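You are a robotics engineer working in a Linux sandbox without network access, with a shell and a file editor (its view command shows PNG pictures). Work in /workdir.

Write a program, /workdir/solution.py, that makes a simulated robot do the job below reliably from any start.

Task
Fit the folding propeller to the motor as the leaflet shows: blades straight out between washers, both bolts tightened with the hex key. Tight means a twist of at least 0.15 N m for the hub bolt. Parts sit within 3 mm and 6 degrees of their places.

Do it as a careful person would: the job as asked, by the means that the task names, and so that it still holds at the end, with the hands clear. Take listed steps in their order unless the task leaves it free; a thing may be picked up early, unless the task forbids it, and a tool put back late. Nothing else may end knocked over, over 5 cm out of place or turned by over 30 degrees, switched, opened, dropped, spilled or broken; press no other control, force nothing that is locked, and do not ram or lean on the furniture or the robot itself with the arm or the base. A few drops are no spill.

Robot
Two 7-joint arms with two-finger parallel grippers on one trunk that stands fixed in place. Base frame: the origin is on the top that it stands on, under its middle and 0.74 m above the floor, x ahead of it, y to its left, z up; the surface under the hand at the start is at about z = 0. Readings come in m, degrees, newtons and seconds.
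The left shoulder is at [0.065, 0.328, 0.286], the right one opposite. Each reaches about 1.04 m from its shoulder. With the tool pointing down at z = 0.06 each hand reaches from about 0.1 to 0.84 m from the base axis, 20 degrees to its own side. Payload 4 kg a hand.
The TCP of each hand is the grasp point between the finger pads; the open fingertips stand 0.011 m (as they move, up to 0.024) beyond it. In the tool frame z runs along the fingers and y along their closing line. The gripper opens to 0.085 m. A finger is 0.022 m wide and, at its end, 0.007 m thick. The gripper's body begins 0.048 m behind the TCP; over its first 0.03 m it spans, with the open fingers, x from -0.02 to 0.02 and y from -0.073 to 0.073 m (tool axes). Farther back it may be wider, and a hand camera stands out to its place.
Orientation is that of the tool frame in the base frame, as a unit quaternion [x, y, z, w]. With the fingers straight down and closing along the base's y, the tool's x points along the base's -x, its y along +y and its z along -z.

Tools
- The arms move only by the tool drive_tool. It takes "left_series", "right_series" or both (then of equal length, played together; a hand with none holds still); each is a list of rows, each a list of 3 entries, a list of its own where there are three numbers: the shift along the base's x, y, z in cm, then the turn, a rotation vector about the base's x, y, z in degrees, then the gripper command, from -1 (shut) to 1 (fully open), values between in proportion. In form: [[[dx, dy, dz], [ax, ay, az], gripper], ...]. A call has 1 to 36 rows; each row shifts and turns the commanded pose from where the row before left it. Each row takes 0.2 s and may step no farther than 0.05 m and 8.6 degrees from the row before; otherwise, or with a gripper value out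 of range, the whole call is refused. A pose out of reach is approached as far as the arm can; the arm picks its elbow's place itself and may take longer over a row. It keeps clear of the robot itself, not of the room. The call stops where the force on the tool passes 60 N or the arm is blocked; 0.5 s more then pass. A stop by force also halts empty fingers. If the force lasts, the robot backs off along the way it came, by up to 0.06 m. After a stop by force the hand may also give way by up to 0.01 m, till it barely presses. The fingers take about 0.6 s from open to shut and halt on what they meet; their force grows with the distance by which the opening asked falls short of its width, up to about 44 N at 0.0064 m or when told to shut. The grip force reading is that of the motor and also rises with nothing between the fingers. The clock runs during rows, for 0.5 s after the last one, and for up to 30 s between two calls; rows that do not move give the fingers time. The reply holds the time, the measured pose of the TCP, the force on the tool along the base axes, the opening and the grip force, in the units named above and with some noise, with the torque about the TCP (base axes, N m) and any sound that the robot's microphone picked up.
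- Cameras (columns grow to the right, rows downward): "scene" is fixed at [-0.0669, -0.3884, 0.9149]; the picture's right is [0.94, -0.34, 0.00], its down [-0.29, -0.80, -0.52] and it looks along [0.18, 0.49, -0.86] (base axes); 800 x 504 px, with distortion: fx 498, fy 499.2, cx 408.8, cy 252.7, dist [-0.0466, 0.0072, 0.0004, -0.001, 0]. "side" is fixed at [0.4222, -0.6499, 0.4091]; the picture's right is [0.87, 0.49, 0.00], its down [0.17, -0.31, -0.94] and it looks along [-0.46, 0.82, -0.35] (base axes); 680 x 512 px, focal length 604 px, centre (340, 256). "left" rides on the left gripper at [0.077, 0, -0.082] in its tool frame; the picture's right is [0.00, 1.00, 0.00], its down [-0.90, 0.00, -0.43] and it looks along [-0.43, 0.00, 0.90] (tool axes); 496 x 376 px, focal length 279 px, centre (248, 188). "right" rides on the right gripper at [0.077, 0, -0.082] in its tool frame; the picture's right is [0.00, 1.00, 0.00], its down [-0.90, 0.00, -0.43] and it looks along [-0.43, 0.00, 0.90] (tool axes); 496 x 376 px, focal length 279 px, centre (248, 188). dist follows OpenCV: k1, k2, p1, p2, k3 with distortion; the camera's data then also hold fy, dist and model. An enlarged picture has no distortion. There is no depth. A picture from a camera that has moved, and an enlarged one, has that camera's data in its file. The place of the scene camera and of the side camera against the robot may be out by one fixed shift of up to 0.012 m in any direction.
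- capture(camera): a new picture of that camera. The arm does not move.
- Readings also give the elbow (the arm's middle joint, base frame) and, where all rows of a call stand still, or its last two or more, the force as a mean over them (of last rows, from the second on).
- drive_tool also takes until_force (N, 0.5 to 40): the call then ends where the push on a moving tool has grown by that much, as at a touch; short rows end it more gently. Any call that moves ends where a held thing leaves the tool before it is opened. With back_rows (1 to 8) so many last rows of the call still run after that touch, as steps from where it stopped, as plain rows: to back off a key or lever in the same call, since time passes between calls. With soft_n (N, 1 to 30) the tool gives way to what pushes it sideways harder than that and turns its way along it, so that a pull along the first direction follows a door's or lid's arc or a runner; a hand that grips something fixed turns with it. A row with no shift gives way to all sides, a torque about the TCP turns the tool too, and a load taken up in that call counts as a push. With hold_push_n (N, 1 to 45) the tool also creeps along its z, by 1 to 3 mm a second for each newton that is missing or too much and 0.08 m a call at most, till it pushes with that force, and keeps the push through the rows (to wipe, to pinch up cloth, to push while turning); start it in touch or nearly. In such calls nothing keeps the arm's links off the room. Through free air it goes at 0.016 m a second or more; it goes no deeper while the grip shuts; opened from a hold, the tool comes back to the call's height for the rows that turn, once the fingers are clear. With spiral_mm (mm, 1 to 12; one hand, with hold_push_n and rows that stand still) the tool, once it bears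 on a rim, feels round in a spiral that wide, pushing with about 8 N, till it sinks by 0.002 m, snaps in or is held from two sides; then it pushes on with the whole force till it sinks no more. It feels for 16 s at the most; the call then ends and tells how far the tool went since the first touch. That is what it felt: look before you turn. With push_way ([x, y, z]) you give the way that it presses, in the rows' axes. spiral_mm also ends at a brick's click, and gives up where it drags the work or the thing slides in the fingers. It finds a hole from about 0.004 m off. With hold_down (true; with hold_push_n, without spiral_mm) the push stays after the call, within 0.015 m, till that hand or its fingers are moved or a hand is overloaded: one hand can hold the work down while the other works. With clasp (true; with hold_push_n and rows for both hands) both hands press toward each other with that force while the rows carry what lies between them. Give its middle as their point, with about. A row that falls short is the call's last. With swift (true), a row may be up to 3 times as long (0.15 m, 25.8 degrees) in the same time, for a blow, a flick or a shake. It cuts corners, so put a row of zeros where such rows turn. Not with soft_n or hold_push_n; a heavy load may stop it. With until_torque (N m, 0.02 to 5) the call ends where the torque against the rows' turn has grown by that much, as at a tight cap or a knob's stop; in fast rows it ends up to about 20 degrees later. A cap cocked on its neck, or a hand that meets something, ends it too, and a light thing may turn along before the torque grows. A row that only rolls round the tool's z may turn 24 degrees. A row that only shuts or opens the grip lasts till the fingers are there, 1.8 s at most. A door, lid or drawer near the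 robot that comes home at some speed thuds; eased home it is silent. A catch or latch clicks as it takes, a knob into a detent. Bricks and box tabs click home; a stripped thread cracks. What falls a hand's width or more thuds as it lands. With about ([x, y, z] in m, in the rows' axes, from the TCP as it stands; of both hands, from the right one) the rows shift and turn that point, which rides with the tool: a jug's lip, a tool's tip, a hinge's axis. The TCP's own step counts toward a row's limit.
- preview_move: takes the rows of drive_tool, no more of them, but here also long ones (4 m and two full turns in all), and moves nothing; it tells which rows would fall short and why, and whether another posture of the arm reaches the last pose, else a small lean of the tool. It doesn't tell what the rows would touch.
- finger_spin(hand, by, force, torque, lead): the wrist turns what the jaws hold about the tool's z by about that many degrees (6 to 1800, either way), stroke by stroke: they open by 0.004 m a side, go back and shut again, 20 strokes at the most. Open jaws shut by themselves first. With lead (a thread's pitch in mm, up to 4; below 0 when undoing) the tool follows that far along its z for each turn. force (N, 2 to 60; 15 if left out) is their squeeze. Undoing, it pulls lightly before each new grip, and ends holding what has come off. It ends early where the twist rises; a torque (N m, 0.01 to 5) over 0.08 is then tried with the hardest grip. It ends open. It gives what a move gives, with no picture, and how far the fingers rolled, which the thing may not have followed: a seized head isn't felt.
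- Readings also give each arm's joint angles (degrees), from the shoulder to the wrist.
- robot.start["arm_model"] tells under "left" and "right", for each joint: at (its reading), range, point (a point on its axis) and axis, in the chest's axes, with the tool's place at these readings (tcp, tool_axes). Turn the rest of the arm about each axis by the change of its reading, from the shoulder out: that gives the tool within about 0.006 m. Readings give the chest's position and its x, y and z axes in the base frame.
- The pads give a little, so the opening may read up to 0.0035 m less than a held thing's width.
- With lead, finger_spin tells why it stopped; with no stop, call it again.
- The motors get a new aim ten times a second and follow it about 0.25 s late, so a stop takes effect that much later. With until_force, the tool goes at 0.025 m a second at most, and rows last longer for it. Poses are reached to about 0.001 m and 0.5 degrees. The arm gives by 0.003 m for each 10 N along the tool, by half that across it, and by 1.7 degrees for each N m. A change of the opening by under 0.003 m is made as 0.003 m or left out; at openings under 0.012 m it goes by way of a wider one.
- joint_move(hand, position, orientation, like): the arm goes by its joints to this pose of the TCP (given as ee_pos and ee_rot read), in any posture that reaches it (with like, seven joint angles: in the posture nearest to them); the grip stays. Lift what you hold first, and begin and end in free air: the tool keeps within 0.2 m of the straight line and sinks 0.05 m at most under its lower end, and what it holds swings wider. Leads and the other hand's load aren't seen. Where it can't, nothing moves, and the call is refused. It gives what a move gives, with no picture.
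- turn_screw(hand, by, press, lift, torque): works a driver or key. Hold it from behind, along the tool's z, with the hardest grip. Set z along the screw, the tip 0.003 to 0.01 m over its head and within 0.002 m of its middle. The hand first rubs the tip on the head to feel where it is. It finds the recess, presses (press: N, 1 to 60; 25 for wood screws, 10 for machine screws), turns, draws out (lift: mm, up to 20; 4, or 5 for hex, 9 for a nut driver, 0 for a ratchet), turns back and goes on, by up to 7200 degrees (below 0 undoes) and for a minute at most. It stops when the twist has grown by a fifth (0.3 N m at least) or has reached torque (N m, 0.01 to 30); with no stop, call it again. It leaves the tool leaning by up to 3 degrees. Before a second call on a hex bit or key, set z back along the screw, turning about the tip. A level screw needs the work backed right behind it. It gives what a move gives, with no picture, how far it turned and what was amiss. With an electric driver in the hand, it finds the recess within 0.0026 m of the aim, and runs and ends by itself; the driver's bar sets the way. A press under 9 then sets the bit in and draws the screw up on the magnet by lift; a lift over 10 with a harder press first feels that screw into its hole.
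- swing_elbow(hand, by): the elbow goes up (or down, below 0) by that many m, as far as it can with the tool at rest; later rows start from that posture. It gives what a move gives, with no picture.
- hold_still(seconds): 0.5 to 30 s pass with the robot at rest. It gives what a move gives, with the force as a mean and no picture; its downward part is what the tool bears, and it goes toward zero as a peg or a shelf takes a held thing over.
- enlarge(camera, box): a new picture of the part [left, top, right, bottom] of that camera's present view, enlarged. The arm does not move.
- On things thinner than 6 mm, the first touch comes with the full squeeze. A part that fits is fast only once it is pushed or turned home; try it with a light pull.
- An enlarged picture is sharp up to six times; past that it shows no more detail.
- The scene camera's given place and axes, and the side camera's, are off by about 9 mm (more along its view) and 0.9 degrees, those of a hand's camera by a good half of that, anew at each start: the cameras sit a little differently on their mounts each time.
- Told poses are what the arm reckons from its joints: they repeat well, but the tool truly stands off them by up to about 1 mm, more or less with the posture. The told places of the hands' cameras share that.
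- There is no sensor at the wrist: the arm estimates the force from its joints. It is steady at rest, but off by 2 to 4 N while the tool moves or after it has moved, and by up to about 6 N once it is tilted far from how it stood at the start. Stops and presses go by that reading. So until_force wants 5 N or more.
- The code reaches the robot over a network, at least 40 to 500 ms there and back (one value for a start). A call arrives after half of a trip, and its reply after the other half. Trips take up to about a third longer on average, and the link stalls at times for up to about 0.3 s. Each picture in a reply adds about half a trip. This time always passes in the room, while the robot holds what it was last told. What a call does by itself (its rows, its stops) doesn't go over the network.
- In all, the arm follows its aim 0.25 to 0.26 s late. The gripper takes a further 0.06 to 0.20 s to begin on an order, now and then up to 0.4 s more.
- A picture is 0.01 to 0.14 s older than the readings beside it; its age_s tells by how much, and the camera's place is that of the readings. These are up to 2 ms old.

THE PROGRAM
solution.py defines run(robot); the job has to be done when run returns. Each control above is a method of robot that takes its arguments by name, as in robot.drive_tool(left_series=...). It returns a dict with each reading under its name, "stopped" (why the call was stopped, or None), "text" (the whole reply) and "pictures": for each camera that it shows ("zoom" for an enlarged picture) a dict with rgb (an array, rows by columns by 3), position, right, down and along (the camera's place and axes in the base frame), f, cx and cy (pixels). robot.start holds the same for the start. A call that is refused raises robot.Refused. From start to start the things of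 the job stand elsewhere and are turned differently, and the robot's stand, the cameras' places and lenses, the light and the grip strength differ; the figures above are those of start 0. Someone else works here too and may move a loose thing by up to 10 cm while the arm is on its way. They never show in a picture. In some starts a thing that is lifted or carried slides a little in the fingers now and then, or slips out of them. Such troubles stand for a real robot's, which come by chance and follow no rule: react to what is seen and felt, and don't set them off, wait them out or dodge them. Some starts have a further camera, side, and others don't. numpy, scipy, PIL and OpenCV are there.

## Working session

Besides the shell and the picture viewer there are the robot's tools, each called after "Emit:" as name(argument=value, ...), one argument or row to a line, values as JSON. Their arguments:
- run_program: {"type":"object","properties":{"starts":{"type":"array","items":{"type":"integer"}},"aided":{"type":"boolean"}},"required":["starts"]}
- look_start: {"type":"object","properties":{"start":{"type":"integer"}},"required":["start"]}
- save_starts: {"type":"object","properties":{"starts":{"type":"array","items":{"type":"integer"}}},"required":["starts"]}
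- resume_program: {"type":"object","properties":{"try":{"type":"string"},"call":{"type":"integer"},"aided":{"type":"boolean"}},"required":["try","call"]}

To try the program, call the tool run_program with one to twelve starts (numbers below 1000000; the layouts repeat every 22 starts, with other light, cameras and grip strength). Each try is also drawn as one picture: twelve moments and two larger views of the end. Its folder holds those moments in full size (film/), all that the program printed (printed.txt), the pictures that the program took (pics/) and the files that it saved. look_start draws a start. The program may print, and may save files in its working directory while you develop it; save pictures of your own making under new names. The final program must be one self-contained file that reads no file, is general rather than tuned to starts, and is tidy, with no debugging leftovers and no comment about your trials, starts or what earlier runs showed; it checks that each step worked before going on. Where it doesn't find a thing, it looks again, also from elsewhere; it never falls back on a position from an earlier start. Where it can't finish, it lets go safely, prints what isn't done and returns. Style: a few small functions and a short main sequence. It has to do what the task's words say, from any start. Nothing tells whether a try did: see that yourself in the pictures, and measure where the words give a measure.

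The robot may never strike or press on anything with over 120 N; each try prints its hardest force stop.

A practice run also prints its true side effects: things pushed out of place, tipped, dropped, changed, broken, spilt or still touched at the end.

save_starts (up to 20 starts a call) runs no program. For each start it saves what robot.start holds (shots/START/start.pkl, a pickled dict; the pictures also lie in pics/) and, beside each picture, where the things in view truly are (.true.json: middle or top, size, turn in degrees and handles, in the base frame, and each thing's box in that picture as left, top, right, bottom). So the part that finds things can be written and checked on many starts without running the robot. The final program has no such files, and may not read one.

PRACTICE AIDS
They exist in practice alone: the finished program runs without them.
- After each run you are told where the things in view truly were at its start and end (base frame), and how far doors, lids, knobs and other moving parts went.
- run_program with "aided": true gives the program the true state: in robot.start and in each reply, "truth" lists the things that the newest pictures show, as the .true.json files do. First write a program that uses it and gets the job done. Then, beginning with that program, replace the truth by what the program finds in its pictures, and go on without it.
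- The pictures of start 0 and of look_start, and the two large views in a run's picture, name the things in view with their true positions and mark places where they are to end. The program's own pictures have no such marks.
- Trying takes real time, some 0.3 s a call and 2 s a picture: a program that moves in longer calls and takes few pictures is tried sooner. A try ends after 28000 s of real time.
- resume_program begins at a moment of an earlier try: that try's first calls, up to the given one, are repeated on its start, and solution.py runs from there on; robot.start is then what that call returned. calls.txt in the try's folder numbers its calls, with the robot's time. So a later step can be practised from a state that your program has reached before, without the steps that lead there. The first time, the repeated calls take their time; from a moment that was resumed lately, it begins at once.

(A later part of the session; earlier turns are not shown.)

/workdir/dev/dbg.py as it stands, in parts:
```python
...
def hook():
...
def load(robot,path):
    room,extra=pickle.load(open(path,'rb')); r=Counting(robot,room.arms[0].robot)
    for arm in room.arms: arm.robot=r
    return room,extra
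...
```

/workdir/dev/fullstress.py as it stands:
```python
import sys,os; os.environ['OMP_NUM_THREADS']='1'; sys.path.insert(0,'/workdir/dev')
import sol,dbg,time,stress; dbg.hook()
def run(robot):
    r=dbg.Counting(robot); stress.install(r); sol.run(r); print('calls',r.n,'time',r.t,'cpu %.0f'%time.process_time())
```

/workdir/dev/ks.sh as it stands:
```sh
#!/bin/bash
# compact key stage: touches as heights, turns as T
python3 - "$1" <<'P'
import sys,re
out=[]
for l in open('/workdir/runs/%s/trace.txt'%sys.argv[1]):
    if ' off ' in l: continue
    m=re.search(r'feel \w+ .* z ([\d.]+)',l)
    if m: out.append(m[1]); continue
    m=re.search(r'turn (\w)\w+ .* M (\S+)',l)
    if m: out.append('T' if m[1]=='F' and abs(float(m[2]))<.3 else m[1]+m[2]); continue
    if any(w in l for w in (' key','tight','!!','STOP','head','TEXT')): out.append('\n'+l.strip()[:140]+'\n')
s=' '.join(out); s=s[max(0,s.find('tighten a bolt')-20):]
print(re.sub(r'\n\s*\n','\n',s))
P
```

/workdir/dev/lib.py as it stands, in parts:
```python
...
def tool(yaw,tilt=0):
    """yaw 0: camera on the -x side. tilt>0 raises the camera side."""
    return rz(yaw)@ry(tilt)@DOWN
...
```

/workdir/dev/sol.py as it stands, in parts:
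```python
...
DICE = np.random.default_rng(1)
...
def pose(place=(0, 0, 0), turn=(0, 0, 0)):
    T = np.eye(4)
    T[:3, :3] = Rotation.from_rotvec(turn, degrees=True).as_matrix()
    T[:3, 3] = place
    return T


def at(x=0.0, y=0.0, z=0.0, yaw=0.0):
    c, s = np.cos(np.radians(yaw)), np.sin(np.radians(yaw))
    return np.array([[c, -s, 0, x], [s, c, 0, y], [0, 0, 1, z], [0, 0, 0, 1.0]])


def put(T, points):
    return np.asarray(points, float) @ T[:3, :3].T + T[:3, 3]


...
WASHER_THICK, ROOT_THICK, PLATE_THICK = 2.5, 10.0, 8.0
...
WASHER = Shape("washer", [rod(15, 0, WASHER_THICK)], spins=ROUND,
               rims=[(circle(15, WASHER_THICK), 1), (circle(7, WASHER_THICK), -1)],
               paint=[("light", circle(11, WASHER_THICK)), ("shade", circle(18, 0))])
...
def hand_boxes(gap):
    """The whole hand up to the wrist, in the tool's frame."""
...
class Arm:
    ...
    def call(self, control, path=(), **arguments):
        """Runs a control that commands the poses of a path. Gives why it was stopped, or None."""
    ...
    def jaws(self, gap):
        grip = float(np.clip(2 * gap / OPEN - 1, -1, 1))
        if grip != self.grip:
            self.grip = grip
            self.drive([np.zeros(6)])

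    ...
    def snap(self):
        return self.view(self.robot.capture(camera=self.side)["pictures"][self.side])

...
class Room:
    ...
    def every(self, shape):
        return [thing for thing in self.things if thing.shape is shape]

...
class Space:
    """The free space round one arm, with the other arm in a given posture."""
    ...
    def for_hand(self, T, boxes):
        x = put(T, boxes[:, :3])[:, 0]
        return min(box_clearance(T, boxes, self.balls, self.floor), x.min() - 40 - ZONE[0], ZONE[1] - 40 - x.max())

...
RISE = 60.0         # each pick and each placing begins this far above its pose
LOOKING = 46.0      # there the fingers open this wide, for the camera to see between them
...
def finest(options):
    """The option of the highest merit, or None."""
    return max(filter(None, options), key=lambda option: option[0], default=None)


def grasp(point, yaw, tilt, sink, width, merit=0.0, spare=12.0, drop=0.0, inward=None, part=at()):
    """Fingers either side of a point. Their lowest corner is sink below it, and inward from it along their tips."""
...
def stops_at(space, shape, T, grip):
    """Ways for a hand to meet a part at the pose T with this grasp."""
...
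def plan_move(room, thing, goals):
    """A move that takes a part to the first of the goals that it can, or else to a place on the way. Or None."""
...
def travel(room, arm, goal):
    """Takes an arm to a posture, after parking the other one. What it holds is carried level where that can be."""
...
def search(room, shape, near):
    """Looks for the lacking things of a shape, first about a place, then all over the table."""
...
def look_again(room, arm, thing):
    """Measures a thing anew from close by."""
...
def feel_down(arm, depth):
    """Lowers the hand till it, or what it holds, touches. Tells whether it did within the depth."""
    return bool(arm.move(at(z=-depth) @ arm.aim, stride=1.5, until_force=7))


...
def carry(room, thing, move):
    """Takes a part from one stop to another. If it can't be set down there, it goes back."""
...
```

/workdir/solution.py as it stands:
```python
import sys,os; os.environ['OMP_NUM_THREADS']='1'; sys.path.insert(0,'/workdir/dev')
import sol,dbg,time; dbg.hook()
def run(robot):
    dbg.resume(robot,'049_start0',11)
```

Emit:
resume_program(
  try="049_start0",
  call=312,
  aided=true,
)

```text
start 0: the program ran to its end; ended at 1350 s after 256 calls; force stops 0; side effects: none; picture: runs/051_start0/film.png
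truly, at the start (base frame, m): propeller blade middle [0.197, 0.548, 0.007], turned 4.0 degrees; nylon washer middle [0.055, -0.075, 0.016], turned -90.0 degrees; nylon washer middle [0.102, -0.075, 0.016], turned -90.0 degrees; propeller blade middle [0.192, 0.681, 0.007], turned 6.0 degrees; nylon washer middle [0.055, -0.125, 0.016], turned -90.0 degrees; nylon washer middle [0.102, -0.125, 0.016], turned -90.0 degrees; clamp plate middle [0.099, -0.218, 0.004], turned -146.0 degrees; hub bolt middle [0.145, -0.075, 0.015], turned -90.0 degrees; hub bolt middle [0.171, -0.114, 0.012], turned -83.0 degrees; t-handle hex key middle [0.205, -0.1, 0.066], turned -90.0 degrees; leaflet middle [0.467, 0.18, 0.133], turned -84.0 degrees; tape measure middle [0.52, -0.27, 0.033], turned -107.0 degrees
truly, at the end (base frame, m): propeller blade middle [0.155, 0.386, 0.061], turned 90.0 degrees; propeller blade middle [0.154, 0.114, 0.061], turned -90.0 degrees; clamp plate middle [0.155, 0.25, 0.07], turned 90.0 degrees; hub bolt middle [0.155, 0.223, 0.072], turned 17.0 degrees; hub bolt middle [0.155, 0.277, 0.072], turned -49.0 degrees
```

```bash
cd /workdir; dev/ks.sh 051_start0; grep " off " runs/051_start0/trace.txt | cut -c12-60 | awk 'NR%4==0' | head -20
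```

```text
[312] STEP 11 tighten a bolt 10 t 0 cpu 1
[312]  pick hex key r m-9.8 t-8 yaw-90 at [ 205. -101.    5.] w 18 30.0
[314]    #1 look_again hex key q0.82 n133 [ 0.5  0.6 -0.1  0.  -0.   0. ] TRUE-seen [-0.   0.2  0.1] yaw 0.1 tilt 0.0
[325]    #3 check_key_hold held key q0.89 n150 [-0.  -0.8  0.1 -0.3 -0.3  0.1] TRUE-seen [-0.7  0.8  0.6] yaw -0.1 tilt 0.0
 75.0 88.4 
[333]    #4 find_head bolt head q0.98 n56 [-0.   0.1  0.  -0.  -0.   0. ]
[333]  tighten 180 [155.2 223.1] floor 74.9 top 88.4
 87.1 T 83.1 83.0 T 82.1 T 81.9 T 81.3 T 80.6 T 79.9 T 79.3 T 79.0 T 78.4 T 77.6 T0.11 F0.65 T 
[379]  tight True
[385]    #6 check_key_hold held key q0.98 n153 [-0.9 -0.1 -0.5  0.4 -0.1  0.3] TRUE-seen [ 1.2  0.4 -0.1] yaw -0.3 tilt 0.0
 73.9 89.1 
[393]    #7 find_head bolt head q1.00 n58 [ 0.3 -0.1  0.  -0.   0.   0. ]
[393]  tighten 60 [155.8 277. ] floor 74.9 top 89.1
 88.2 T 84.4 84.3 T 84.2 T 83.9 T 83.6 T 83.3 T 83.3 T 82.9 T 83.0 T 82.6 T 82.5 T 82.5 T 82.0 T 81.8 T 81.6 T 81.4 T 81.3 T 81.1 T 81.0 T 80.8 T 85.5 85.2 85.5 80.5 T 80.2 T 80.2 T 79.9 T 79.7 T 79.6 T 84.1 79.2 T 83.8 83.9 78.9 T 79.0 T 83.7 83.4 83.5 78.7 T 78.3 F0.45 78.3 T0.07 F0.55 F0.71 T 
[551]  tight True
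[558]    #9 check_key_hold held key q0.97 n152 [-0.1 -1.3 -0.8  0.1  0.1  0. ] TRUE-seen [-0.8  1.1 -0.3] yaw 0.0 tilt 1.0
 5.2 
[564]    #10 look_again hex key q0.73 n133 [ 1.7 -2.3 -0.1  0.   0.  -0.2] TRUE-seen [-0.7  1.1  0.2] yaw 0.3 tilt 2.0

 off [ 0.2 -0.1] tip [  8.7   0.7 127.5] sl 0.1
 off [-0.   0.4] tip [  9.4   0.3 127.4] sl 0.0
 off [0.1 0.1] tip [  9.6   0.1 127.4] sl 0.2
 off [1.4 0.2] tip [  9.1   0.2 126.9] sl 0.1
 off [0.3 0.3] tip [ 10.    0.4 126.8] sl 0.1
 off [-0.3  0.2] tip [ 10.6   0.2 126.7] sl 0.2
 off [0.2 0.1] tip [ 10.8   0.1 126.7] sl 0.1
 off [-0.2  0.1] tip [ 11.   -0.1 126.7] sl 0.2
 off [0.4 1.7] tip [ 11.1  -0.  126.6] sl 0.5
 off [0.6 0.5] tip [ 10.9   0.3 126.7] sl 0.3
 off [-0.1  0.3] tip [ 11.5  -0.1 126.6] sl 0.3
 off [1.6 1.2] tip [ 11.6  -0.4 126.6] sl 0.6
 off [0.7 1.4] tip [ 11.3  -0.4 126.6] sl 0.6
 off [0.5 0.2] tip [ 11.4   0.  126.6] sl 0.3
```

```bash
cd /workdir; cp dev/fullstress.py solution.py; cat > dev/sk.sh <<'E'
#!/bin/bash
# skim of a run
for r in "$@"; do for d in /workdir/runs/$r; do echo "== $d"; python3 - "$d" <<'P'
import sys,re
out=[];n=0
for l in open(sys.argv[1]+'/trace.txt'):
    l=l.strip()
    if 'STEP' in l: m=re.search(r'STEP (\d+) .* (\d+) t ',l); out.append('S%s:%s'%(m[1],m[2]))
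    elif 'REFUSED' in l: out.append('R')
    elif 'tight ' in l: out.append(l.split('] ')[1].strip())
    elif any(w in l for w in ('!!','DROP','found ','drag','out of reach')) or 'STOPPED' in l and 'left the tool' not in l: out.append('\n   '+re.sub(r'\s+',' ',l)[:130]+'\n')
print(re.sub(r'\n\s*\n','\n',' '.join(out)))
P
tail -n 2 $d/printed.txt | cut -c1-250; done; done
E
chmod +x dev/sk.sh
```

```text
(no output)
```

Emit:
run_program(
  starts=[0,4],
  aided=true,
)

```text
start 0: the program ran to its end; ended at 625 s after 241 calls; force stops 0; side effects: none; picture: runs/052_start0/film.png
truly, at the start (base frame, m): propeller blade middle [0.197, 0.548, 0.007], turned 4.0 degrees; nylon washer middle [0.055, -0.075, 0.016], turned -90.0 degrees; nylon washer middle [0.102, -0.075, 0.016], turned -90.0 degrees; propeller blade middle [0.192, 0.681, 0.007], turned 6.0 degrees; nylon washer middle [0.055, -0.125, 0.016], turned -90.0 degrees; nylon washer middle [0.102, -0.125, 0.016], turned -90.0 degrees; clamp plate middle [0.099, -0.218, 0.004], turned -146.0 degrees; hub bolt middle [0.145, -0.075, 0.015], turned -90.0 degrees; hub bolt middle [0.171, -0.114, 0.012], turned -83.0 degrees; t-handle hex key middle [0.205, -0.1, 0.066], turned -90.0 degrees; leaflet middle [0.467, 0.18, 0.133], turned -84.0 degrees; tape measure middle [0.52, -0.27, 0.033], turned -107.0 degrees
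truly, at the end (base frame, m): propeller blade middle [0.146, 0.382, 0.058], turned 76.0 degrees; nylon washer middle [0.156, 0.277, 0.053], turned -42.0 degrees; nylon washer middle [0.12, 0.261, 0.046], turned -58.0 degrees; propeller blade middle [0.155, 0.387, 0.063], turned 90.0 degrees; nylon washer middle [0.155, 0.223, 0.053], turned 118.0 degrees; nylon washer middle [0.213, 0.115, 0.007], turned -25.0 degrees; clamp plate middle [0.099, -0.218, 0.004], turned -146.0 degrees; hub bolt middle [0.145, -0.075, 0.015], turned -90.0 degrees; hub bolt middle [0.171, -0.114, 0.012], turned -83.0 degrees
Trying again: neither arm can get at a blade.
Trying again: neither arm can get at a blade.
Trying again: neither arm can get at a blade.
Trying again: neither arm can get at a blade.
Trying again: neither arm can get at a blade.
Trying again: neither arm can get at a blade.
Trying again: neither arm can get at a blade.
Trying again: neither arm can get at a blade.
Trying again: neither arm can get at a blade.
Trying again: neither arm can get at a blade.
Trying again: neither arm can get at a blade.
Trying again: neither arm can get at a blade.
Trying again: neither arm can get at a blade.
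Trying again: neither arm can get at a blade.
Trying again: neither arm can get at a blade.
Trying again: neither arm can get at a blade.
Stopped: it does not work to fit a blade. Not done: fit a blade, fit a washer, fit a washer, fit a clamp plate, fit a bolt, fit a bolt, tighten a bolt, tighten a bolt.
calls 241 time 624.9 cpu 243

start 4: the program ran to its end; ended at 1411 s after 532 calls; force stops 0; side effects: none; picture: runs/052_start4/film.png
truly, at the start (base frame, m): propeller blade middle [0.238, 0.077, 0.007], turned 0.0 degrees; nylon washer middle [0.055, -0.575, 0.016], turned -90.0 degrees; nylon washer middle [0.103, -0.575, 0.016], turned -88.0 degrees; propeller blade middle [0.177, 0.234, 0.007], turned 1.0 degrees; nylon washer middle [0.055, -0.625, 0.016], turned -90.0 degrees; nylon washer middle [0.102, -0.625, 0.016], turned -90.0 degrees; clamp plate middle [0.065, -0.225, 0.004], turned 126.0 degrees; hub bolt middle [0.145, -0.575, 0.015], turned -90.0 degrees; hub bolt middle [0.145, -0.625, 0.015], turned -90.0 degrees; t-handle hex key middle [0.205, -0.6, 0.066], turned -90.0 degrees; leaflet middle [0.364, -0.221, 0.133], turned -78.0 degrees
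truly, at the end (base frame, m): 
Stopped: it does not work to fit a blade. Not done: fit a blade, fit a washer, fit a washer, fit a clamp plate, fit a bolt, fit a bolt, tighten a bolt, tighten a bolt.
calls 532 time 1410.5 cpu 323
```

```bash
cd /workdir; dev/sk.sh '052_*'
```

```text
== /workdir/runs/052_start0
S0:1 
   [61] DROP washer [155. 265. 91.] [0. 0. 0.]
   [61] !! in set_down : a washer is lost
   [66] found [134. 261. 50.] slant 23 TRUE-seen [-1.3 0.9 1.3] yaw -5.5 tilt 24.0
 S1:1 S2:2 
   [107] DROP washer [154. 94. 95.] [0. 3. 0.]
   [107] !! in travel : a washer is lost
   [112] found [193. 124. 10.] slant 0 TRUE-seen [-1. -0.1 -1.2] yaw -20.0 tilt 0.0
 S3:2 
   [121] !! in pick : a washer is lost
   [129] found [205. 119. 10.] slant 0 TRUE-seen [-0.8 -0.3 -1.1] yaw -20.0 tilt 0.0
 S4:2 
   [139] !! in pick : a washer is lost
   [145] found [213. 116. 6.] slant 20 TRUE-seen [ 0. -0.7 0.8] yaw -74.5 tilt 24.0
 S5:2 S6:3 
   [193] DROP blade [156. 271. 86.] [0. 0. 0.]
   [193] !! in set_down : a blade is lost
   [198] found [136. 386. 15.] slant 0 TRUE-seen [ 6.4 -19.3 42.7] yaw -2.0 tilt 8.0
 S7:3 S8:4 
   [237] !! in plan_drag : neither arm can get at a blade
 S9:4 
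   [237] !! in plan_drag : neither arm can get at a blade
 S10:4 
   [237] !! in plan_drag : neither arm can get at a blade
 S11:4 
   [237] !! in plan_drag : neither arm can get at a blade
 S12:4 
   [237] !! in plan_drag : neither arm can get at a blade
 S13:4 
   [237] !! in plan_drag : neither arm can get at a blade
 S14:4 
   [237] !! in plan_drag : neither arm can get at a blade
 S15:4 
   [237] !! in plan_drag : neither arm can get at a blade
 S16:4 
   [237] !! in plan_drag : neither arm can get at a blade
 S17:4 
   [237] !! in plan_drag : neither arm can get at a blade
 S18:4 
   [237] !! in plan_drag : neither arm can get at a blade
 S19:4 
   [237] !! in plan_drag : neither arm can get at a blade
 S20:4 
   [237] !! in plan_drag : neither arm can get at a blade
 S21:4 
   [237] !! in plan_drag : neither arm can get at a blade
 S22:4 
   [237] !! in plan_drag : neither arm can get at a blade
 S23:4 
   [237] !! in plan_drag : neither arm can get at a blade

Stopped: it does not work to fit a blade. Not done: fit a blade, fit a washer, fit a washer, fit a clamp plate, fit a bolt, fit a bolt, tighten a bolt, tighten a bolt.
calls 241 time 624.9 cpu 243
== /workdir/runs/052_start4
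S0:1 
   [57] DROP washer [ 155. -289. 92.] [0. 0. 0.]
   [57] !! in set_down : a washer is lost
   [62] found [ 167. -404. 10.] slant 0 TRUE-seen [ 0. -0.4 -1.2] yaw -50.0 tilt 0.0
 S1:1 S2:2 
   [101] DROP washer [ 214. -374. 96.] [1. 3. 0.]
   [101] !! in travel : a washer is lost
   [106] found [ 239. -375. 1.] slant 0 TRUE-seen [ 0.6 -0. -0.2] yaw 53.0 tilt 180.0
 S3:2 
   [122] !! in pick : a washer is lost
   [127] found [ 249. -376. 1.] slant 0
 S4:2 
   [136] !! in pick : a washer is lost
   [141] found [ 244. -372. 1.] slant 0
 S5:2 S6:3 
   [173] DROP blade [ 155. -283. 86.] [0. 0. 0.]
   [173] !! in set_down : a blade is lost
   [192] found [ 170. -376. 56.] slant 6
 S7:3 S8:4 
   [239] DROP blade [ 106. -135. 115.] [ 29. -89. -0.]
   [239] !! in travel : a blade is lost
   [263] found [ 153. -103. 57.] slant 4
 S9:4 
   [267] !! in pick : a blade is lost
   [288] found [ 153. -103. 57.] slant 4
 S10:4 
   [292] !! in pick : a blade is lost
   [313] found [ 152. -103. 57.] slant 4
 S11:4 
   [317] !! in pick : a blade is lost
   [338] found [ 152. -103. 57.] slant 4
 S12:4 
   [342] !! in pick : a blade is lost
   [362] found [ 152. -103. 57.] slant 4
 S13:4 
   [366] !! in pick : a blade is lost
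   [386] found [ 153. -102. 57.] slant 4
 S14:4 
   [390] !! in pick : a blade is lost
   [410] found [ 153. -113. 15.] slant 0
 S15:4 
   [410] drag blade left [ 153. -113. 15.] [-60. 0. 0.] tilt 0
   [418] !! in fit_part : a blade is lost
   [423] found [152. -91. 15.] slant 0
 S16:4 
   [426] !! in pick : a blade is lost
   [445] found [ 138. -108. 51.] slant 18
 S17:4 
   [455] !! in pick : a blade is lost
   [462] found [ 157. -135. 15.] slant 0
 S18:4 
   [468] !! in pick : a blade is lost
   [478] found [ 162. -129. 15.] slant 0
 S19:4 
   [481] !! in pick : a blade is lost
   [488] found [ 158. -134. 15.] slant 0
 S20:4 
   [497] !! in pick : a blade is lost
   [500] found [ 157. -122. 15.] slant 0
 S21:4 
   [503] !! in pick : a blade is lost
   [509] found [ 150. -127. 15.] slant 0
 S22:4 
   [513] !! in pick : a blade is lost
   [516] found [ 151. -126. 15.] slant 0
 S23:4 
   [525] !! in pick : a blade is lost
   [528] found [ 155. -123. 15.] slant 0

Stopped: it does not work to fit a blade. Not done: fit a blade, fit a washer, fit a washer, fit a clamp plate, fit a bolt, fit a bolt, tighten a bolt, tighten a bolt.
calls 532 time 1410.5 cpu 323
```

```bash
cd /workdir; for d in runs/0[2-5]*; do [ -f $d/trace.txt ] && grep -A14 "left the tool" $d/trace.txt | grep -E "search|found" | head -8 | sed "s|^|$(basename $d) |" | cut -c1-130; done | head -50; sed -n '/STEP 3/,/STEP 5/p' runs/052_start4/trace.txt | cut -c1-150
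```

```text
027_start0 [215] search bolt [153. 227. 104.]
028_start9 [488] search hex key [ 195. -227.  150.]
028_start9 [571] !! in search : a hex key is nowhere to be seen
030_start1 [68] search washer [216. 316.  99.]
030_start1 [91] search washer [241. 310.  42.]
030_start1 [106] search washer [241. 309.   1.]
030_start3 [85] search washer [  11. -485.   98.]
030_start7 [131] search blade [ 260. -578.   68.]
030_start7 [204] search washer [ 146. -223.   66.]
044_start1 [247] search bolt [136. 566.  35.]
044_start3 [161] search washer [ 195. -303.  125.]
044_start9 [108] search washer [ 179. -149.  120.]
044_start9 [125] search washer [ 343. -202.    1.]
044_start9 [141] search washer [ 355. -212.    1.]
044_start9 [156] search washer [ 352. -207.    1.]
044_start9 [171] search washer [ 341. -213.    1.]
044_start9 [187] search washer [ 348. -210.    1.]
044_start9 [203] search washer [ 263. -194.   92.]
049_start7 [249] search bolt [157. 112.  68.]
049_start7 [254] found [157. 148.  11.] slant 90 TRUE-seen [-1.2  1.5 -1.4] yaw -76.4 tilt 60.0
049_start7 [558] search bolt [ 145. -225.  113.]
049_start7 [563] found [ 145. -223.   80.] slant 0 TRUE-seen [-0.1 -0.1 -1. ] yaw -30.5 tilt 0.0
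049_start7 [571] search bolt [ 144. -223.  115.]
049_start7 [575] found [ 145. -223.   80.] slant 0 TRUE-seen [-0.1  0.2 -1. ] yaw -30.7 tilt 0.0
049_start7 [584] search bolt [ 145. -224.  119.]
049_start7 [589] found [ 145. -223.   80.] slant 0 TRUE-seen [-0.1  0.2 -1. ] yaw -17.2 tilt 0.0
052_start0 [121] search washer [192. 123.  28.]
052_start0 [129] found [205. 119.  10.] slant 0 TRUE-seen [-0.8 -0.3 -1.1] yaw -20.0 tilt 0.0
052_start0 [139] search washer [205. 119.  10.]
[106] STEP 3 fit a washer 2 t 250 cpu 30
[106]  pick washer l m-4.0 t25 yaw105 at [ 239. -375.   -0.] w 30 38
[116]    #22 look_again washer q0.92 n187 [ 0.3 -0.   0.2  0.   0.   0. ] TRUE-seen [ 0.2  0.  -0.4] yaw 53.0 tilt 180.0
[119]    feel False short 1.5 F [-2.  0.  4.] 
[122] !! in pick : a washer is lost
[122] search washer [ 240. -375.    1.]
[126]    #23 stray washer 1.19 f487 [ 250. -376.    0.] slant 0 head 172 
[127]    #24 stray washer 1.18 f1396 [ 250. -376.   -0.] slant 0 head -15 
[127] found [ 249. -376.    1.] slant 0 
[127] STEP 4 fit a washer 2 t 293 cpu 33
[127]  pick washer l m-4.8 t25 yaw45 at [ 250. -376.   -0.] w 30 38
[130]    #25 look_again washer q0.95 n186 [-0.3 -0.4  0.1  0.  -0.  -0. ] 
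[133]    feel False short 1.6 F [0. 2. 5.] 
[136] !! in pick : a washer is lost
[136] search washer [ 249. -377.    1.]
[140]    #26 stray washer 1.19 f490 [ 244. -372.    0.] slant 0 head -36 
[141]    #27 stray washer 1.16 f1410 [ 244. -372.    0.] slant 0 head -160 
[141] found [ 244. -372.    1.] slant 0 
[141] STEP 5 fit a washer 2 t 314 cpu 38
```

View /workdir/runs/052_start4/film.png

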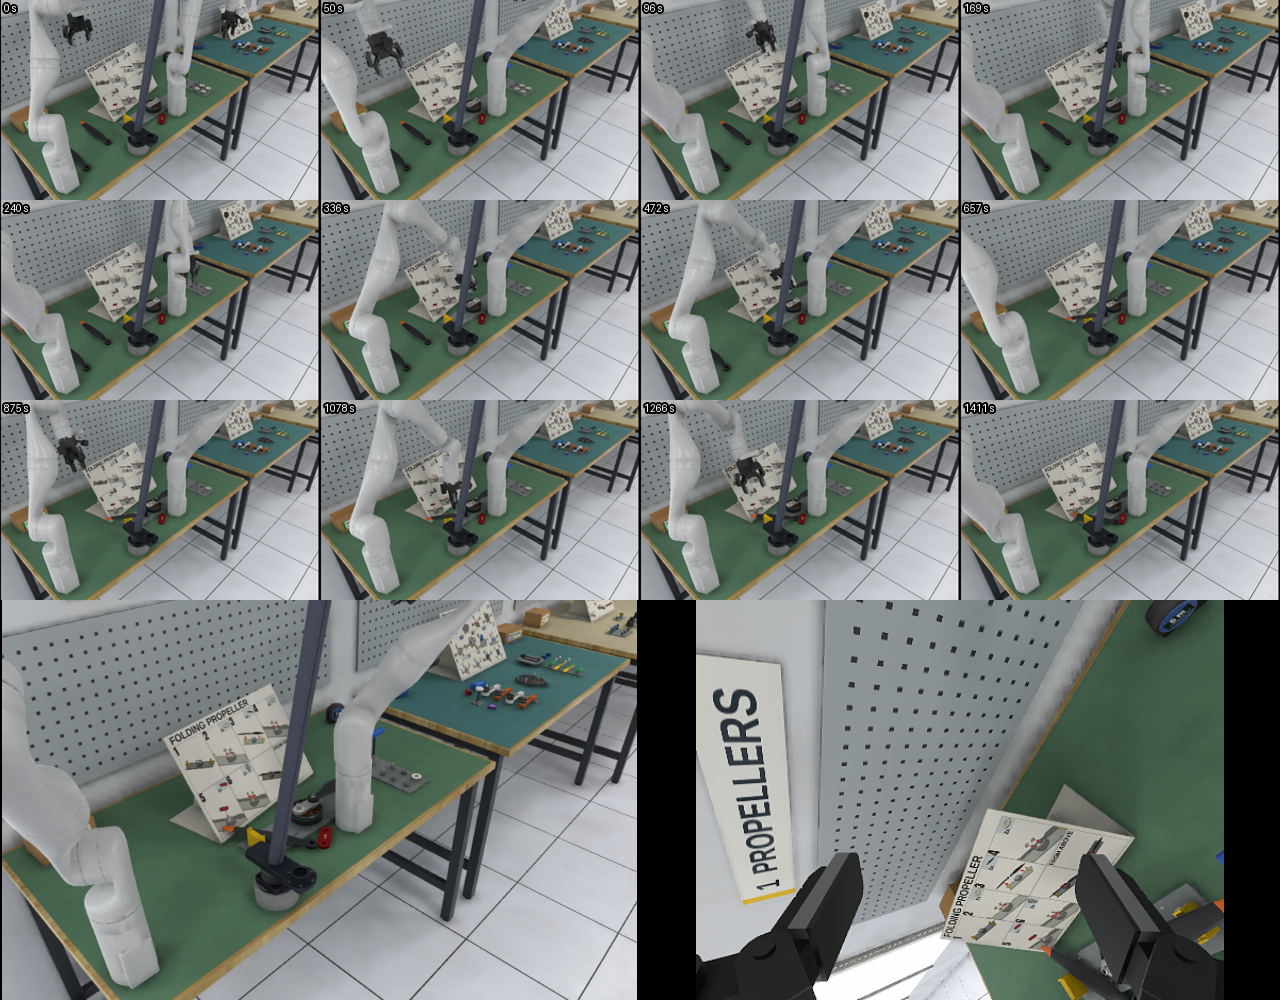

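```bash
cd /workdir; sed -n '/STEP 3/,/STEP 6/p' runs/052_start0/trace.txt | grep -E "pick|feel|gap|look_again|STOP|stray.*f1" | cut -c1-150; sed -n '/STEP 1 /,/STEP 2/p;/STEP 5/,/STEP 6/p' runs/052_start4/trace.txt | grep -E "pick|feel|gap|STOP" | cut -c1-150; ls dev; grep -h -A12 "^def run" runs/04[5-8]*/solution.py | head -60
```

```text
[112]  pick washer r m-3.5 t25 yaw-120 at [193. 124.   9.] w 30 42.0
[116]    #27 look_again washer q0.98 n186 [-1.2 -0.4 -0.2  0.  -0.   0. ] TRUE-seen [ 0.2  0.4 -1. ] yaw -20.0 tilt 0.0
[119]    feel False short 0.1 F [-1. -1.  4.] 
[121] STOPPED drive_tool stopped in row 3 (right hand): the held thing left the tool; the commanded pose is now the measured one
[121] !! in pick : a washer is lost
[129]    #29 stray washer 0.93 f1342 [205. 119.   9.] slant 0 head -19 TRUE-seen [-0.8 -0.3 -1.1] yaw -20.0 tilt 0.0
[129]  pick washer r m-3.1 t25 yaw-150 at [205. 119.   9.] w 30 42.0
[133]    #30 look_again washer q0.96 n188 [-0.4 -0.6 -0.2  0.  -0.  -0. ] TRUE-seen [-0.4  0.3 -0.9] yaw -20.0 tilt 0.0
[136]    feel False short 0.6 F [-0. -1.  4.] 
[139] !! in pick : a washer is lost
[145]    #33 stray washer 0.90 f1378 [213. 116.   5.] slant 20 head 3 TRUE-seen [ 0.  -0.7  0.8] yaw -74.5 tilt 24.0
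[145]  pick washer r m-1.7 t25 yaw61 at [  56. -125.   15.] w 30 42.0
[150]    #34 look_again washer q1.00 n145 [-0.3  0.4  0.2  0.  -0.   0. ] TRUE-seen [-0.3 -0.4 -0.3] yaw 89.4 tilt 0.0
[153]    feel False short 0.2 F [ 1. -1.  1.] 
[155]    gap 28.3
[165]    feel False short 0.1 F [ 0. -2.  5.] z 54.0
[169]    #37 look_again washer q0.97 n131 [-0.4 -0.4  0.1 -0.   0.  -0. ] TRUE-seen [ 0.1  0.4 -0.4] yaw 27.9 tilt 0.0
[62]  pick washer r m-3.4 t45 yaw-45 at [  55. -574.   15.] w 30 42.0
[73]    feel False short -0.9 F [-1.  0. -2.] 
[75]    gap 30.1
[84]    feel True short 2.5 F [ 0. -0. -1.] z 56.5
[141]  pick washer l m-4.1 t25 yaw120 at [ 244. -372.    0.] w 30 38
[147]    feel False short 1.5 F [-2.  1.  4.] 
[149]    gap 27.6
[156]    feel False short -0.7 F [-2.  2.  2.] z 53.3
__pycache__
arg.txt
b1.py
b2.py
b3.py
b4.py
b5.py
build.py
c1.py
c2.py
c3.py
c4.py
c5.py
c6.py
c7.py
c8.py
c9.py
cal8.npy
calL.npy
calR.npy
dbg.py
ed.py
fake.py
fit.py
full.py
fullstress.py
g1.py
k1.py
k2.py
k3.py
k4.py
k5.py
k6.py
kin.py
ks.sh
l1.py
l2.py
l3.py
l4.py
lib.py
m1.py
m2.py
motors.pkl
ov.py
p1.py
p2.py
p3.py
p4.py
p5.py
p6.py
r1.py
r2.py
res.sh
s1.py
s2.py
s3.py
s4.py
s5.py
s6.py
s7.py
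sk.sh
sol.py
src
src_bak1
src_bak2
src_bak3
src_bak4
src_bak5
stress.py
t1.py
t2.py
t3.py
t4.py
tr.py
v1.py
w1.py
x1.py
def run(robot):
    folder,k=open('/workdir/dev/arg.txt').read().split()
    room,_=dbg.load(robot,'/workdir/runs/%s/state_%s.pkl'%(folder,k))
    step=open_steps(room)[0]; goal=room.the(RIG).pose@step.seat
    thing=min([t for t in room.every(WASHER) if not t.step],key=lambda t:distance(t.pose,goal))
    move=plan_move(room,thing,[goal]); sol.pick(room,thing,move.first); arm=move.first.arm
    def rep(i):
        arm.snap(); c=arm.held[:3,3]
        t=min([t for t in dbg.R[0].truth if 'washer' in t['name']],key=lambda t:norm(1000*np.array(t['centre'])-c))
        print(i,'t %.0f gap %.1f'%(dbg.R[0].t,arm.gap),put(inv(arm.tool),1000*np.array(t['centre'])).round(1),t['tilt'],'yaw rel %.0f'%((t['yaw']-heading(arm.tool[:,1]))%45))
    rep(-1)
    try:
        for i in range(12):
--
def run(robot):
    room,_=dbg.load(robot,'/workdir/runs/044_start9/state_3.pkl')
    thing=min([t for t in room.every(WASHER) if not t.step],key=lambda t:t.pose[2,3])
    arm=room.arms[0]
    def true():
        arm.snap(); c=thing.pose[:3,3]
        return min([t for t in dbg.R[0].truth if 'washer' in t['name']],key=lambda t:norm(1000*np.array(t['centre'])-c))
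    for tilt,rise in [(0,None),(0,0),(0,.7),(15,None),(15,0),(25,None),(25,0),(35,None),(45,None),(0,None),(25,None)]:
        grip=grasp((0,0,WASHER_THICK),0,tilt,1.9,30,spare=8)
        stop=finest(stops_at(Space(room,arm,without=thing),WASHER,thing.pose,grip))
        arm.jaws(LOOKING); sol.travel(room,arm,stop.posture)
        t=true(); c=1000*np.array(t['centre']); P=stop.pose.copy(); P[:2,3]=c[:2]; thing.pose=P.copy()
        try: sol.look_again(room,arm,thing)
--
def run(robot):
    room,_=dbg.load(robot,'/workdir/runs/044_start0/state_0.pkl')
    thing=min([t for t in room.every(WASHER) if not t.step],key=lambda t:t.pose[2,3])
    move=plan_move(room,thing,[at(330,-20,0)]); sol.carry(room,thing,move); arm=move.first.arm; thing.pose=at(*thing.pose[:2,3])
    def true():
        arm.snap(); c=thing.pose[:3,3]
        return min([t for t in dbg.R[0].truth if 'washer' in t['name']],key=lambda t:norm(1000*np.array(t['centre'])-c))
    for tilt,rise in [(0,None),(0,0),(0,.7),(15,None),(15,0),(25,None),(25,0),(35,None),(45,None),(0,None),(25,None)]:
        grip=grasp((0,0,WASHER_THICK),0,tilt,1.9,30,spare=8)
        stop=finest(stops_at(Space(room,arm,without=thing),WASHER,thing.pose,grip))
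        arm.jaws(LOOKING); sol.travel(room,arm,stop.posture)
        t=true(); c=1000*np.array(t['centre']); P=stop.pose.copy(); P[:2,3]=c[:2]; thing.pose=P.copy()
        try: sol.look_again(room,arm,thing)
--
def run(robot):
    room,_=dbg.load(robot,'/workdir/runs/044_start0/state_0.pkl')
    thing=min([t for t in room.every(WASHER) if not t.step],key=lambda t:t.pose[2,3])
    move=plan_move(room,thing,[at(330,-20,0)]); sol.carry(room,thing,move); arm=move.first.arm; thing.pose=at(*thing.pose[:2,3])
    def true():
        arm.snap(); c=thing.pose[:3,3]
        return min([t for t in dbg.R[0].truth if 'washer' in t['name']],key=lambda t:norm(1000*np.array(t['centre'])-c))
    for tilt,rise,gaps in [(t,r,g) for t in (0,25,0,15,35) for r,g in ((0,(33,26)),(-1.5,(33,26)),(-1.5,(0,)),(-1.5,(33,29.5,26,0)))]:
        grip=grasp((0,0,WASHER_THICK),0,tilt,1.9,30,spare=8)
        stop=finest(stops_at(Space(room,arm,without=thing),WASHER,thing.pose,grip))
        arm.jaws(LOOKING); sol.travel(room,arm,stop.posture)
        t=true(); c=1000*np.array(t['centre']); P=stop.pose.copy(); P[:2,3]=c[:2]; thing.pose=P.copy()
        try: sol.look_again(room,arm,thing)
```

```bash
cd /workdir; cat runs/048*/solution.py | sed -n '/^def run/,$p' | tail -18; cat runs/047*/printed.txt runs/048*/printed.txt | cut -c1-160
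```

```text
        return min([t for t in dbg.R[0].truth if 'washer' in t['name']],key=lambda t:norm(1000*np.array(t['centre'])-c))
    for tilt,rise,gaps in [(t,r,g) for t in (0,25,0,15,35) for r,g in ((0,(33,26)),(-1.5,(33,26)),(-1.5,(0,)),(-1.5,(33,29.5,26,0)))]:
        grip=grasp((0,0,WASHER_THICK),0,tilt,1.9,30,spare=8)
        stop=finest(stops_at(Space(room,arm,without=thing),WASHER,thing.pose,grip))
        arm.jaws(LOOKING); sol.travel(room,arm,stop.posture)
        t=true(); c=1000*np.array(t['centre']); P=stop.pose.copy(); P[:2,3]=c[:2]; thing.pose=P.copy()
        try: sol.look_again(room,arm,thing)
        except Lost: print('lost look')
        P[:2,3]=thing.pose[:2,3]; thing.pose=P
        tool=P@inv(grip.in_hand); arm.jaws(grip.opening); arm.move(at(z=14)@tool); f0=arm.force.copy()
        st=sol.feel_down(arm,18); z1=arm.tool[2,3]-tool[2,3]; a1=arm.aim[2,3]-tool[2,3]; f1=arm.force-f0
        if rise is not None: arm.move(at(z=arm.tool[2,3]+rise-arm.aim[2,3])@arm.aim)
        z2=arm.tool[2,3]-tool[2,3]
        gs=[arm.jaws(g) or round(arm.gap,1) for g in gaps]; g=arm.gap; z3=arm.tool[2,3]-tool[2,3]; f3=arm.force-f0
        arm.move(at(z=20)@tool); t=true(); c=1000*np.array(t['centre'])
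        print(tilt,rise,gaps,'z %.1f | %.1f | closed z %.1f F %.0f gap %s -> %.1f'%(z1,z2,z3,f3[2],np.array(gs),arm.gap),'dev',(c-put(arm.tool@grip.in_hand,(0,0,1.25))).round(1),t['tilt'])
        if arm.gap>20: arm.move(at(z=1)@tool)
        arm.jaws(grip.opening); arm.move(at(z=RISE)@tool); thing.pose[:2,3]=c[:2]
0 None stop True z -1.1 aim -1.1 F 2 | z -1.1 | closed z -0.1 F 3 gap 29.9 -> 29.9 dev [-0.7 -0.2  0.1] 0
0 0 stop True z -1.2 aim -1.2 F 1 | z -1.2 | closed z -0.3 F 1 gap 29.9 -> 29.9 dev [ 0.3 -0.1  0.2] 0
0 0.7 stop True z -1.0 aim -1.0 F 1 | z -0.2 | closed z 2.5 F 6 gap 0.0 -> 0.0 dev [  0.8   6.3 -20.4] 0
15 None stop True z -1.1 aim -1.1 F 3 | z -1.1 | closed z 2.1 F 9 gap 0.0 -> 0.0 dev [  5.6   4.  -20.7] 0
15 0 stop True z -1.0 aim -1.1 F 0 | z -0.9 | closed z 2.2 F 5 gap 0.0 -> 0.0 dev [  5.8   4.7 -20.2] 0
25 None stop True z -1.3 aim -1.4 F 0 | z -1.3 | closed z 2.0 F 7 gap 0.0 -> 0.0 dev [  1.8   8.2 -21.1] 0
25 0 stop True z -1.1 aim -1.1 F 2 | z -1.1 | closed z 2.2 F 8 gap 0.0 -> 0.0 dev [  1.6  10.7 -20. ] 0
35 None stop False z -1.3 aim -4.0 F 7 | z -1.3 | closed z 0.1 F 8 gap 28.3 -> 0.0 dev [  3.7   2.8 -15.3] 0
45 None stop True z -1.0 aim -1.0 F 1 | z -1.0 | closed z -0.2 F 3 gap 28.3 -> 28.3 dev [-0.4 -0.1  0.1] 0
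0 None stop True z -1.1 aim -1.1 F 1 | z -1.1 | closed z 2.2 F 7 gap 0.0 -> 0.0 dev [ -3.7  13.4 -20.4] 0
25 None stop True z -1.1 aim -1.1 F -0 | z -1.1 | closed z -0.1 F 3 gap 28.1 -> 28.1 dev [ 0.4  0.3 -0.2] 0
0 0 (33, 26) z -1.2 | -1.2 | closed z -0.1 F 2 gap [32.  29.1] -> 23.9 dev [ -0.7  -2.3 -19.1] 0
0 -1.5 (33, 26) z -1.3 | -1.3 | closed z -0.1 F 5 gap [32.8 28.9] -> 28.9 dev [-1.2  0.3 -0.1] 0
0 -1.5 (0,) z -1.3 | -1.4 | closed z -0.2 F 8 gap [28.9] -> 28.9 dev [-0.2  0.2  0.5] 0
0 -1.5 (33, 29.5, 26, 0) z -1.4 | -1.4 | closed z -0.1 F 6 gap [33.3 28.3 28.3 28.3] -> 28.3 dev [-0.2 -0.3  0.3] 0
25 0 (33, 26) z -1.0 | -1.1 | closed z -0.0 F 3 gap [33.3 28.1] -> 28.1 dev [ 2.4 -0.2 -0.1] 1
25 -1.5 (33, 26) z -1.2 | -1.3 | closed z -0.3 F 7 gap [32.8 28.1] -> 28.1 dev [0.5 0.1 0.1] 0
25 -1.5 (0,) z -1.2 | -1.2 | closed z -0.3 F 5 gap [28.1] -> 28.1 dev [-0.2  0.2 -0. ] 0
25 -1.5 (33, 29.5, 26, 0) z -1.3 | -1.3 | closed z -0.2 F 7 gap [32.8 28.1 28.1 28.1] -> 28.1 dev [ 0.7 -0.1  0.8] 0
0 0 (33, 26) z -1.3 | -1.3 | closed z -0.3 F 0 gap [32.8 29.9] -> 29.9 dev [-0.5 -0.8 -0.2] 0
0 -1.5 (33, 26) z -1.3 | -1.4 | closed z -0.2 F 6 gap [34.1 29.9] -> 29.9 dev [-0.2  0.3  0. ] 0
0 -1.5 (0,) z -1.0 | -1.0 | closed z -0.2 F 5 gap [29.9] -> 29.9 dev [-0.5 -0.2 -0.3] 0
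0 -1.5 (33, 29.5, 26, 0) z -1.2 | -1.2 | closed z 0.0 F 7 gap [33.5 29.9 29.9 29.9] -> 29.9 dev [-0.1 -0.3 -0.4] 0
15 0 (33, 26) z -1.0 | -1.0 | closed z 1.6 F 5 gap [33.3 23.7] -> 26.0 dev [  2.1  -1.5 -20. ] 0
15 -1.5 (33, 26) z -1.4 | -1.4 | closed z 0.3 F 6 gap [33.3 28.1] -> 26.0 dev [  3.8   2.3 -20.5] 0
15 -1.5 (0,) z -1.1 | -1.3 | closed z 2.1 F 11 gap [0.] -> 0.0 dev [  6.1   6.2 -15.6] 0
15 -1.5 (33, 29.5, 26, 0) z -1.4 | -1.4 | closed z -0.0 F 5 gap [30.7 28.1 28.1 28.1] -> 27.6 dev [ 1.5 -1.  -0.1] 0
35 0 (33, 26) z -1.0 | -1.0 | closed z -0.4 F 2 gap [29.6 28.9] -> 28.9 dev [ 0.4 -0.8  0. ] 0
35 -1.5 (33, 26) z -1.3 | -1.3 | closed z -0.4 F 4 gap [33.5 28.3] -> 28.3 dev [ 0.8 -0.8  0.4] 0
35 -1.5 (0,) z -1.1 | -1.1 | closed z -0.4 F 6 gap [28.3] -> 28.3 dev [ 0.4 -0.6  0.4] 0
35 -1.5 (33, 29.5, 26, 0) z -1.2 | -1.3 | closed z -0.2 F 4 gap [29.9 29.9 28.3 28.3] -> 28.3 dev [ 0.2 -0.5  0.9] 0
```

```bash
cd /workdir; cat > solution.py <<'E'
import sys,os; os.environ['OMP_NUM_THREADS']='1'; sys.path.insert(0,'/workdir/dev')
import sol,dbg,time; dbg.hook()
from sol import *
def run(robot):
    room,_=dbg.load(robot,'/workdir/runs/044_start0/state_0.pkl'); dbg.QUIET[0]=1
    thing=min([t for t in room.every(WASHER) if not t.step],key=lambda t:t.pose[2,3])
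    move=plan_move(room,thing,[at(330,-20,0)]); sol.carry(room,thing,move); arm=move.first.arm; thing.pose=at(*thing.pose[:2,3])
    def true():
        arm.snap(); c=thing.pose[:3,3]
        return 1000*np.array(min([t for t in dbg.R[0].truth if 'washer' in t['name']],key=lambda t:norm(1000*np.array(t['centre'])-c))['centre'])
    for tilt in (25,0,15,45,-30):
        g0=grasp((0,0,WASHER_THICK),0,tilt,1.9,30,spare=8)
        stop=finest(stops_at(Space(room,arm,without=thing),WASHER,thing.pose,g0))
        arm.jaws(LOOKING); sol.travel(room,arm,stop.posture); c=true(); thing.pose[:2,3]=c[:2]
        sol.look_again(room,arm,thing); bias=thing.pose[:2,3]-c[:2]
        for inward,press in [(2.25,3),(0.1,3),(-1.5,3),(0.1,1.5)] if tilt else [(0,3),(0,1.5)]:
            out=[]
            for k in range(4):
                grip=grasp((0,0,WASHER_THICK),0,tilt,1.9,30,spare=8,inward=inward)
                P=stop.pose.copy(); P[:2,3]=c[:2]+bias+DICE.normal(0,.4,2); tool=P@inv(grip.in_hand)
                arm.jaws(grip.opening); arm.move(at(z=6)@tool,stride=20); sol.feel_down(arm,12); arm.move(at(z=-press)@arm.tool)
                arm.jaws(0); arm.move(at(z=12)@tool); thing.pose[:2,3]=c[:2]; c=true(); ok=arm.gap>20 and c[2]>8
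                out.append('%s%.0f(%.1f)'%('ok' if ok else 'FAIL',arm.gap,put(inv(at(z=12)@P),c-np.r_[-bias,0])[0]))
                if ok:
                    Q=stop.pose@at(yaw=DICE.uniform(-22,22)); arm.move(at(z=2)@Q@inv(grip.in_hand)); c[:2]+=Q[:2,3]-P[:2,3]
                arm.jaws(grip.opening); arm.move(at(z=12)@arm.aim)
            print(tilt,inward,press,*out)
        arm.move(at(z=RISE)@tool); thing.pose[:2,3]=c[:2]
E
grep "STEP 0" runs/044_start0/trace.txt
```

```text
[39] STEP 0 fit a washer 1 t 105 cpu 13
```

Emit:
resume_program(
  try="044_start0",
  call=39,
  aided=true,
)

```text
start 0: the program ran to its end; ended at 1113 s after 675 calls; force stops 1, the hardest at 73 N; side effects: none; picture: runs/053_start0/film.png
truly, at the start (base frame, m): propeller blade middle [0.197, 0.548, 0.007], turned 4.0 degrees; nylon washer middle [0.055, -0.075, 0.016], turned -90.0 degrees; nylon washer middle [0.102, -0.075, 0.016], turned -90.0 degrees; propeller blade middle [0.192, 0.681, 0.007], turned 6.0 degrees; nylon washer middle [0.055, -0.125, 0.016], turned -90.0 degrees; nylon washer middle [0.102, -0.125, 0.016], turned -90.0 degrees; clamp plate middle [0.099, -0.218, 0.004], turned -146.0 degrees; hub bolt middle [0.145, -0.075, 0.015], turned -90.0 degrees; hub bolt middle [0.171, -0.114, 0.012], turned -83.0 degrees; t-handle hex key middle [0.205, -0.1, 0.066], turned -90.0 degrees; leaflet middle [0.467, 0.18, 0.133], turned -84.0 degrees; tape measure middle [0.52, -0.27, 0.033], turned -107.0 degrees
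truly, at the end (base frame, m): propeller blade middle [0.197, 0.548, 0.007], turned 4.0 degrees; nylon washer middle [0.055, -0.075, 0.016], turned -90.0 degrees; nylon washer middle [0.102, -0.075, 0.016], turned -90.0 degrees; propeller blade middle [0.192, 0.681, 0.007], turned 6.0 degrees; nylon washer middle [0.093, 0.028, 0.001], turned -135.0 degrees; nylon washer middle [0.102, -0.125, 0.016], turned -90.0 degrees; clamp plate middle [0.099, -0.218, 0.004], turned -146.0 degrees; hub bolt middle [0.145, -0.075, 0.015], turned -90.0 degrees; hub bolt middle [0.171, -0.114, 0.012], turned -83.0 degrees; t-handle hex key middle [0.205, -0.102, 0.066], turned -91.0 degrees; leaflet middle [0.477, 0.181, 0.133], turned -81.0 degrees
25 2.25 3 ok28(-1.4) ok28(-1.4) FAIL0(-2.2) FAIL0(-4.5)
25 0.1 3 ok30(-1.3) ok29(1.9) FAIL0(23.3) ok28(-2.2)
25 -1.5 3 FAIL0(5.3) FAIL6(-5.0) ok28(-1.4) ok28(0.3)
25 0.1 1.5 ok28(0.7) ok28(-1.1) ok30(-0.8) FAIL5(0.5)
0 0 3 ok28(-0.6) ok30(-1.8) ok30(0.8) ok29(-0.4)
0 0 1.5 ok29(1.7) FAIL0(1.2) ok28(0.2) ok30(-0.5)
15 2.25 3 FAIL0(-0.0) ok28(0.0) ok30(0.7) ok28(-1.3)
15 0.1 3 ok30(0.5) FAIL7(-1.2) ok28(0.2) ok29(-0.4)
15 -1.5 3 FAIL28(-0.9) ok28(-1.3) ok28(0.4) FAIL0(-8.1)
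15 0.1 1.5 ok30(-0.7) ok30(-0.4) ok30(0.7) ok30(-0.1)
45 2.25 3 ok28(-0.1) FAIL0(-3.6) FAIL0(-170.5) ok28(-1.2)
45 0.1 3 ok28(-0.7) ok28(0.1) ok28(-1.5) ok28(-0.9)
45 -1.5 3 FAIL0(79.3) ok28(-0.4) ok28(-0.4) ok28(-1.8)
45 0.1 1.5 ok28(1.7) ok28(-2.1) ok28(-1.7) ok30(2.1)
-30 2.25 3 ok28(0.5) ok28(-0.8) FAIL0(2.4) ok28(1.6)
-30 0.1 3 FAIL0(7.5) ok28(0.9) ok28(-0.1) ok28(1.9)
-30 -1.5 3 FAIL0(-89.8) FAIL0(-151.9) FAIL0(0.3) FAIL0(-0.3)
-30 0.1 1.5 FAIL0(-0.8) FAIL0(-0.4) FAIL0(0.4) FAIL0(0.3)
```

```bash
cd /workdir; cat > solution.py <<'E'
import sys,os; os.environ['OMP_NUM_THREADS']='1'; sys.path.insert(0,'/workdir/dev')
import sol,dbg,time; dbg.hook()
from sol import *
def run(robot):
    room,_=dbg.load(robot,'/workdir/runs/044_start0/state_0.pkl'); dbg.QUIET[0]=1
    thing=min([t for t in room.every(WASHER) if not t.step],key=lambda t:t.pose[2,3])
    HOME=np.array([320,-90.])
    move=plan_move(room,thing,[at(*HOME,0)]); sol.carry(room,thing,move); arm=move.first.arm; thing.pose=at(*thing.pose[:2,3])
    def true():
        arm.snap(); c=thing.pose[:3,3]
        return 1000*np.array(min([t for t in dbg.R[0].truth if 'washer' in t['name']],key=lambda t:norm(1000*np.array(t['centre'])-c))['centre'])
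    def close(gaps):
        rows=[[[0,0,0],[0,0,0],2*g/85-1] for g in gaps]; arm.grip=rows[-1][2]; arm.call('drive_tool',**{arm.side+'_series':rows})
    for tilt in (25,0,45,15):
        g0=grasp((0,0,WASHER_THICK),0,tilt,1.9,30,spare=8)
        stop=finest(stops_at(Space(room,arm,without=thing),WASHER,thing.pose,g0))
        arm.jaws(LOOKING); sol.travel(room,arm,stop.posture); c=true(); thing.pose[:2,3]=c[:2]
        sol.look_again(room,arm,thing); bias=thing.pose[:2,3]-c[:2]
        for gaps,press in [((32,29,26),1.5),((32,29,26),0),((32,29,26,23,0),1.5)]:
            out=[]
            for k in range(6):
                grip=grasp((0,0,WASHER_THICK),0,tilt,1.9,30,spare=5,inward=0.5)
                P=stop.pose.copy(); P[:2,3]=c[:2]+bias+DICE.normal(0,.4,2); tool=P@inv(grip.in_hand)
                if Space(room,arm,without=thing).for_hand(at(z=2)@tool,hand_boxes(35))<1: print('too close',*out); return
                arm.jaws(grip.opening); arm.move(at(z=6)@tool,stride=20); sol.feel_down(arm,12); z0=arm.tool[2,3]; arm.move(at(z=-press)@arm.tool)
                close(gaps); g,z=arm.gap,arm.tool[2,3]-z0; arm.move(at(z=12)@tool); thing.pose[:2,3]=c[:2]; c=true(); ok=arm.gap>20 and c[2]>8
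                out.append('ok%.0f'%arm.gap if ok else 'FAIL(g%.0f z%.1f d%.0f)'%(g,z,norm(c[:2]+bias-P[:2,3])))
                if ok:
                    Q=stop.pose@at(yaw=DICE.uniform(-22,22)); Q[:2,3]=HOME; arm.move(at(z=2)@Q@inv(grip.in_hand)); c[:2]+=Q[:2,3]-P[:2,3]
                arm.jaws(grip.opening); arm.move(at(z=12)@arm.aim)
            print(tilt,gaps,press,*out)
        arm.move(at(z=RISE)@tool); thing.pose[:2,3]=c[:2]
E
```

```text
(no output)
```

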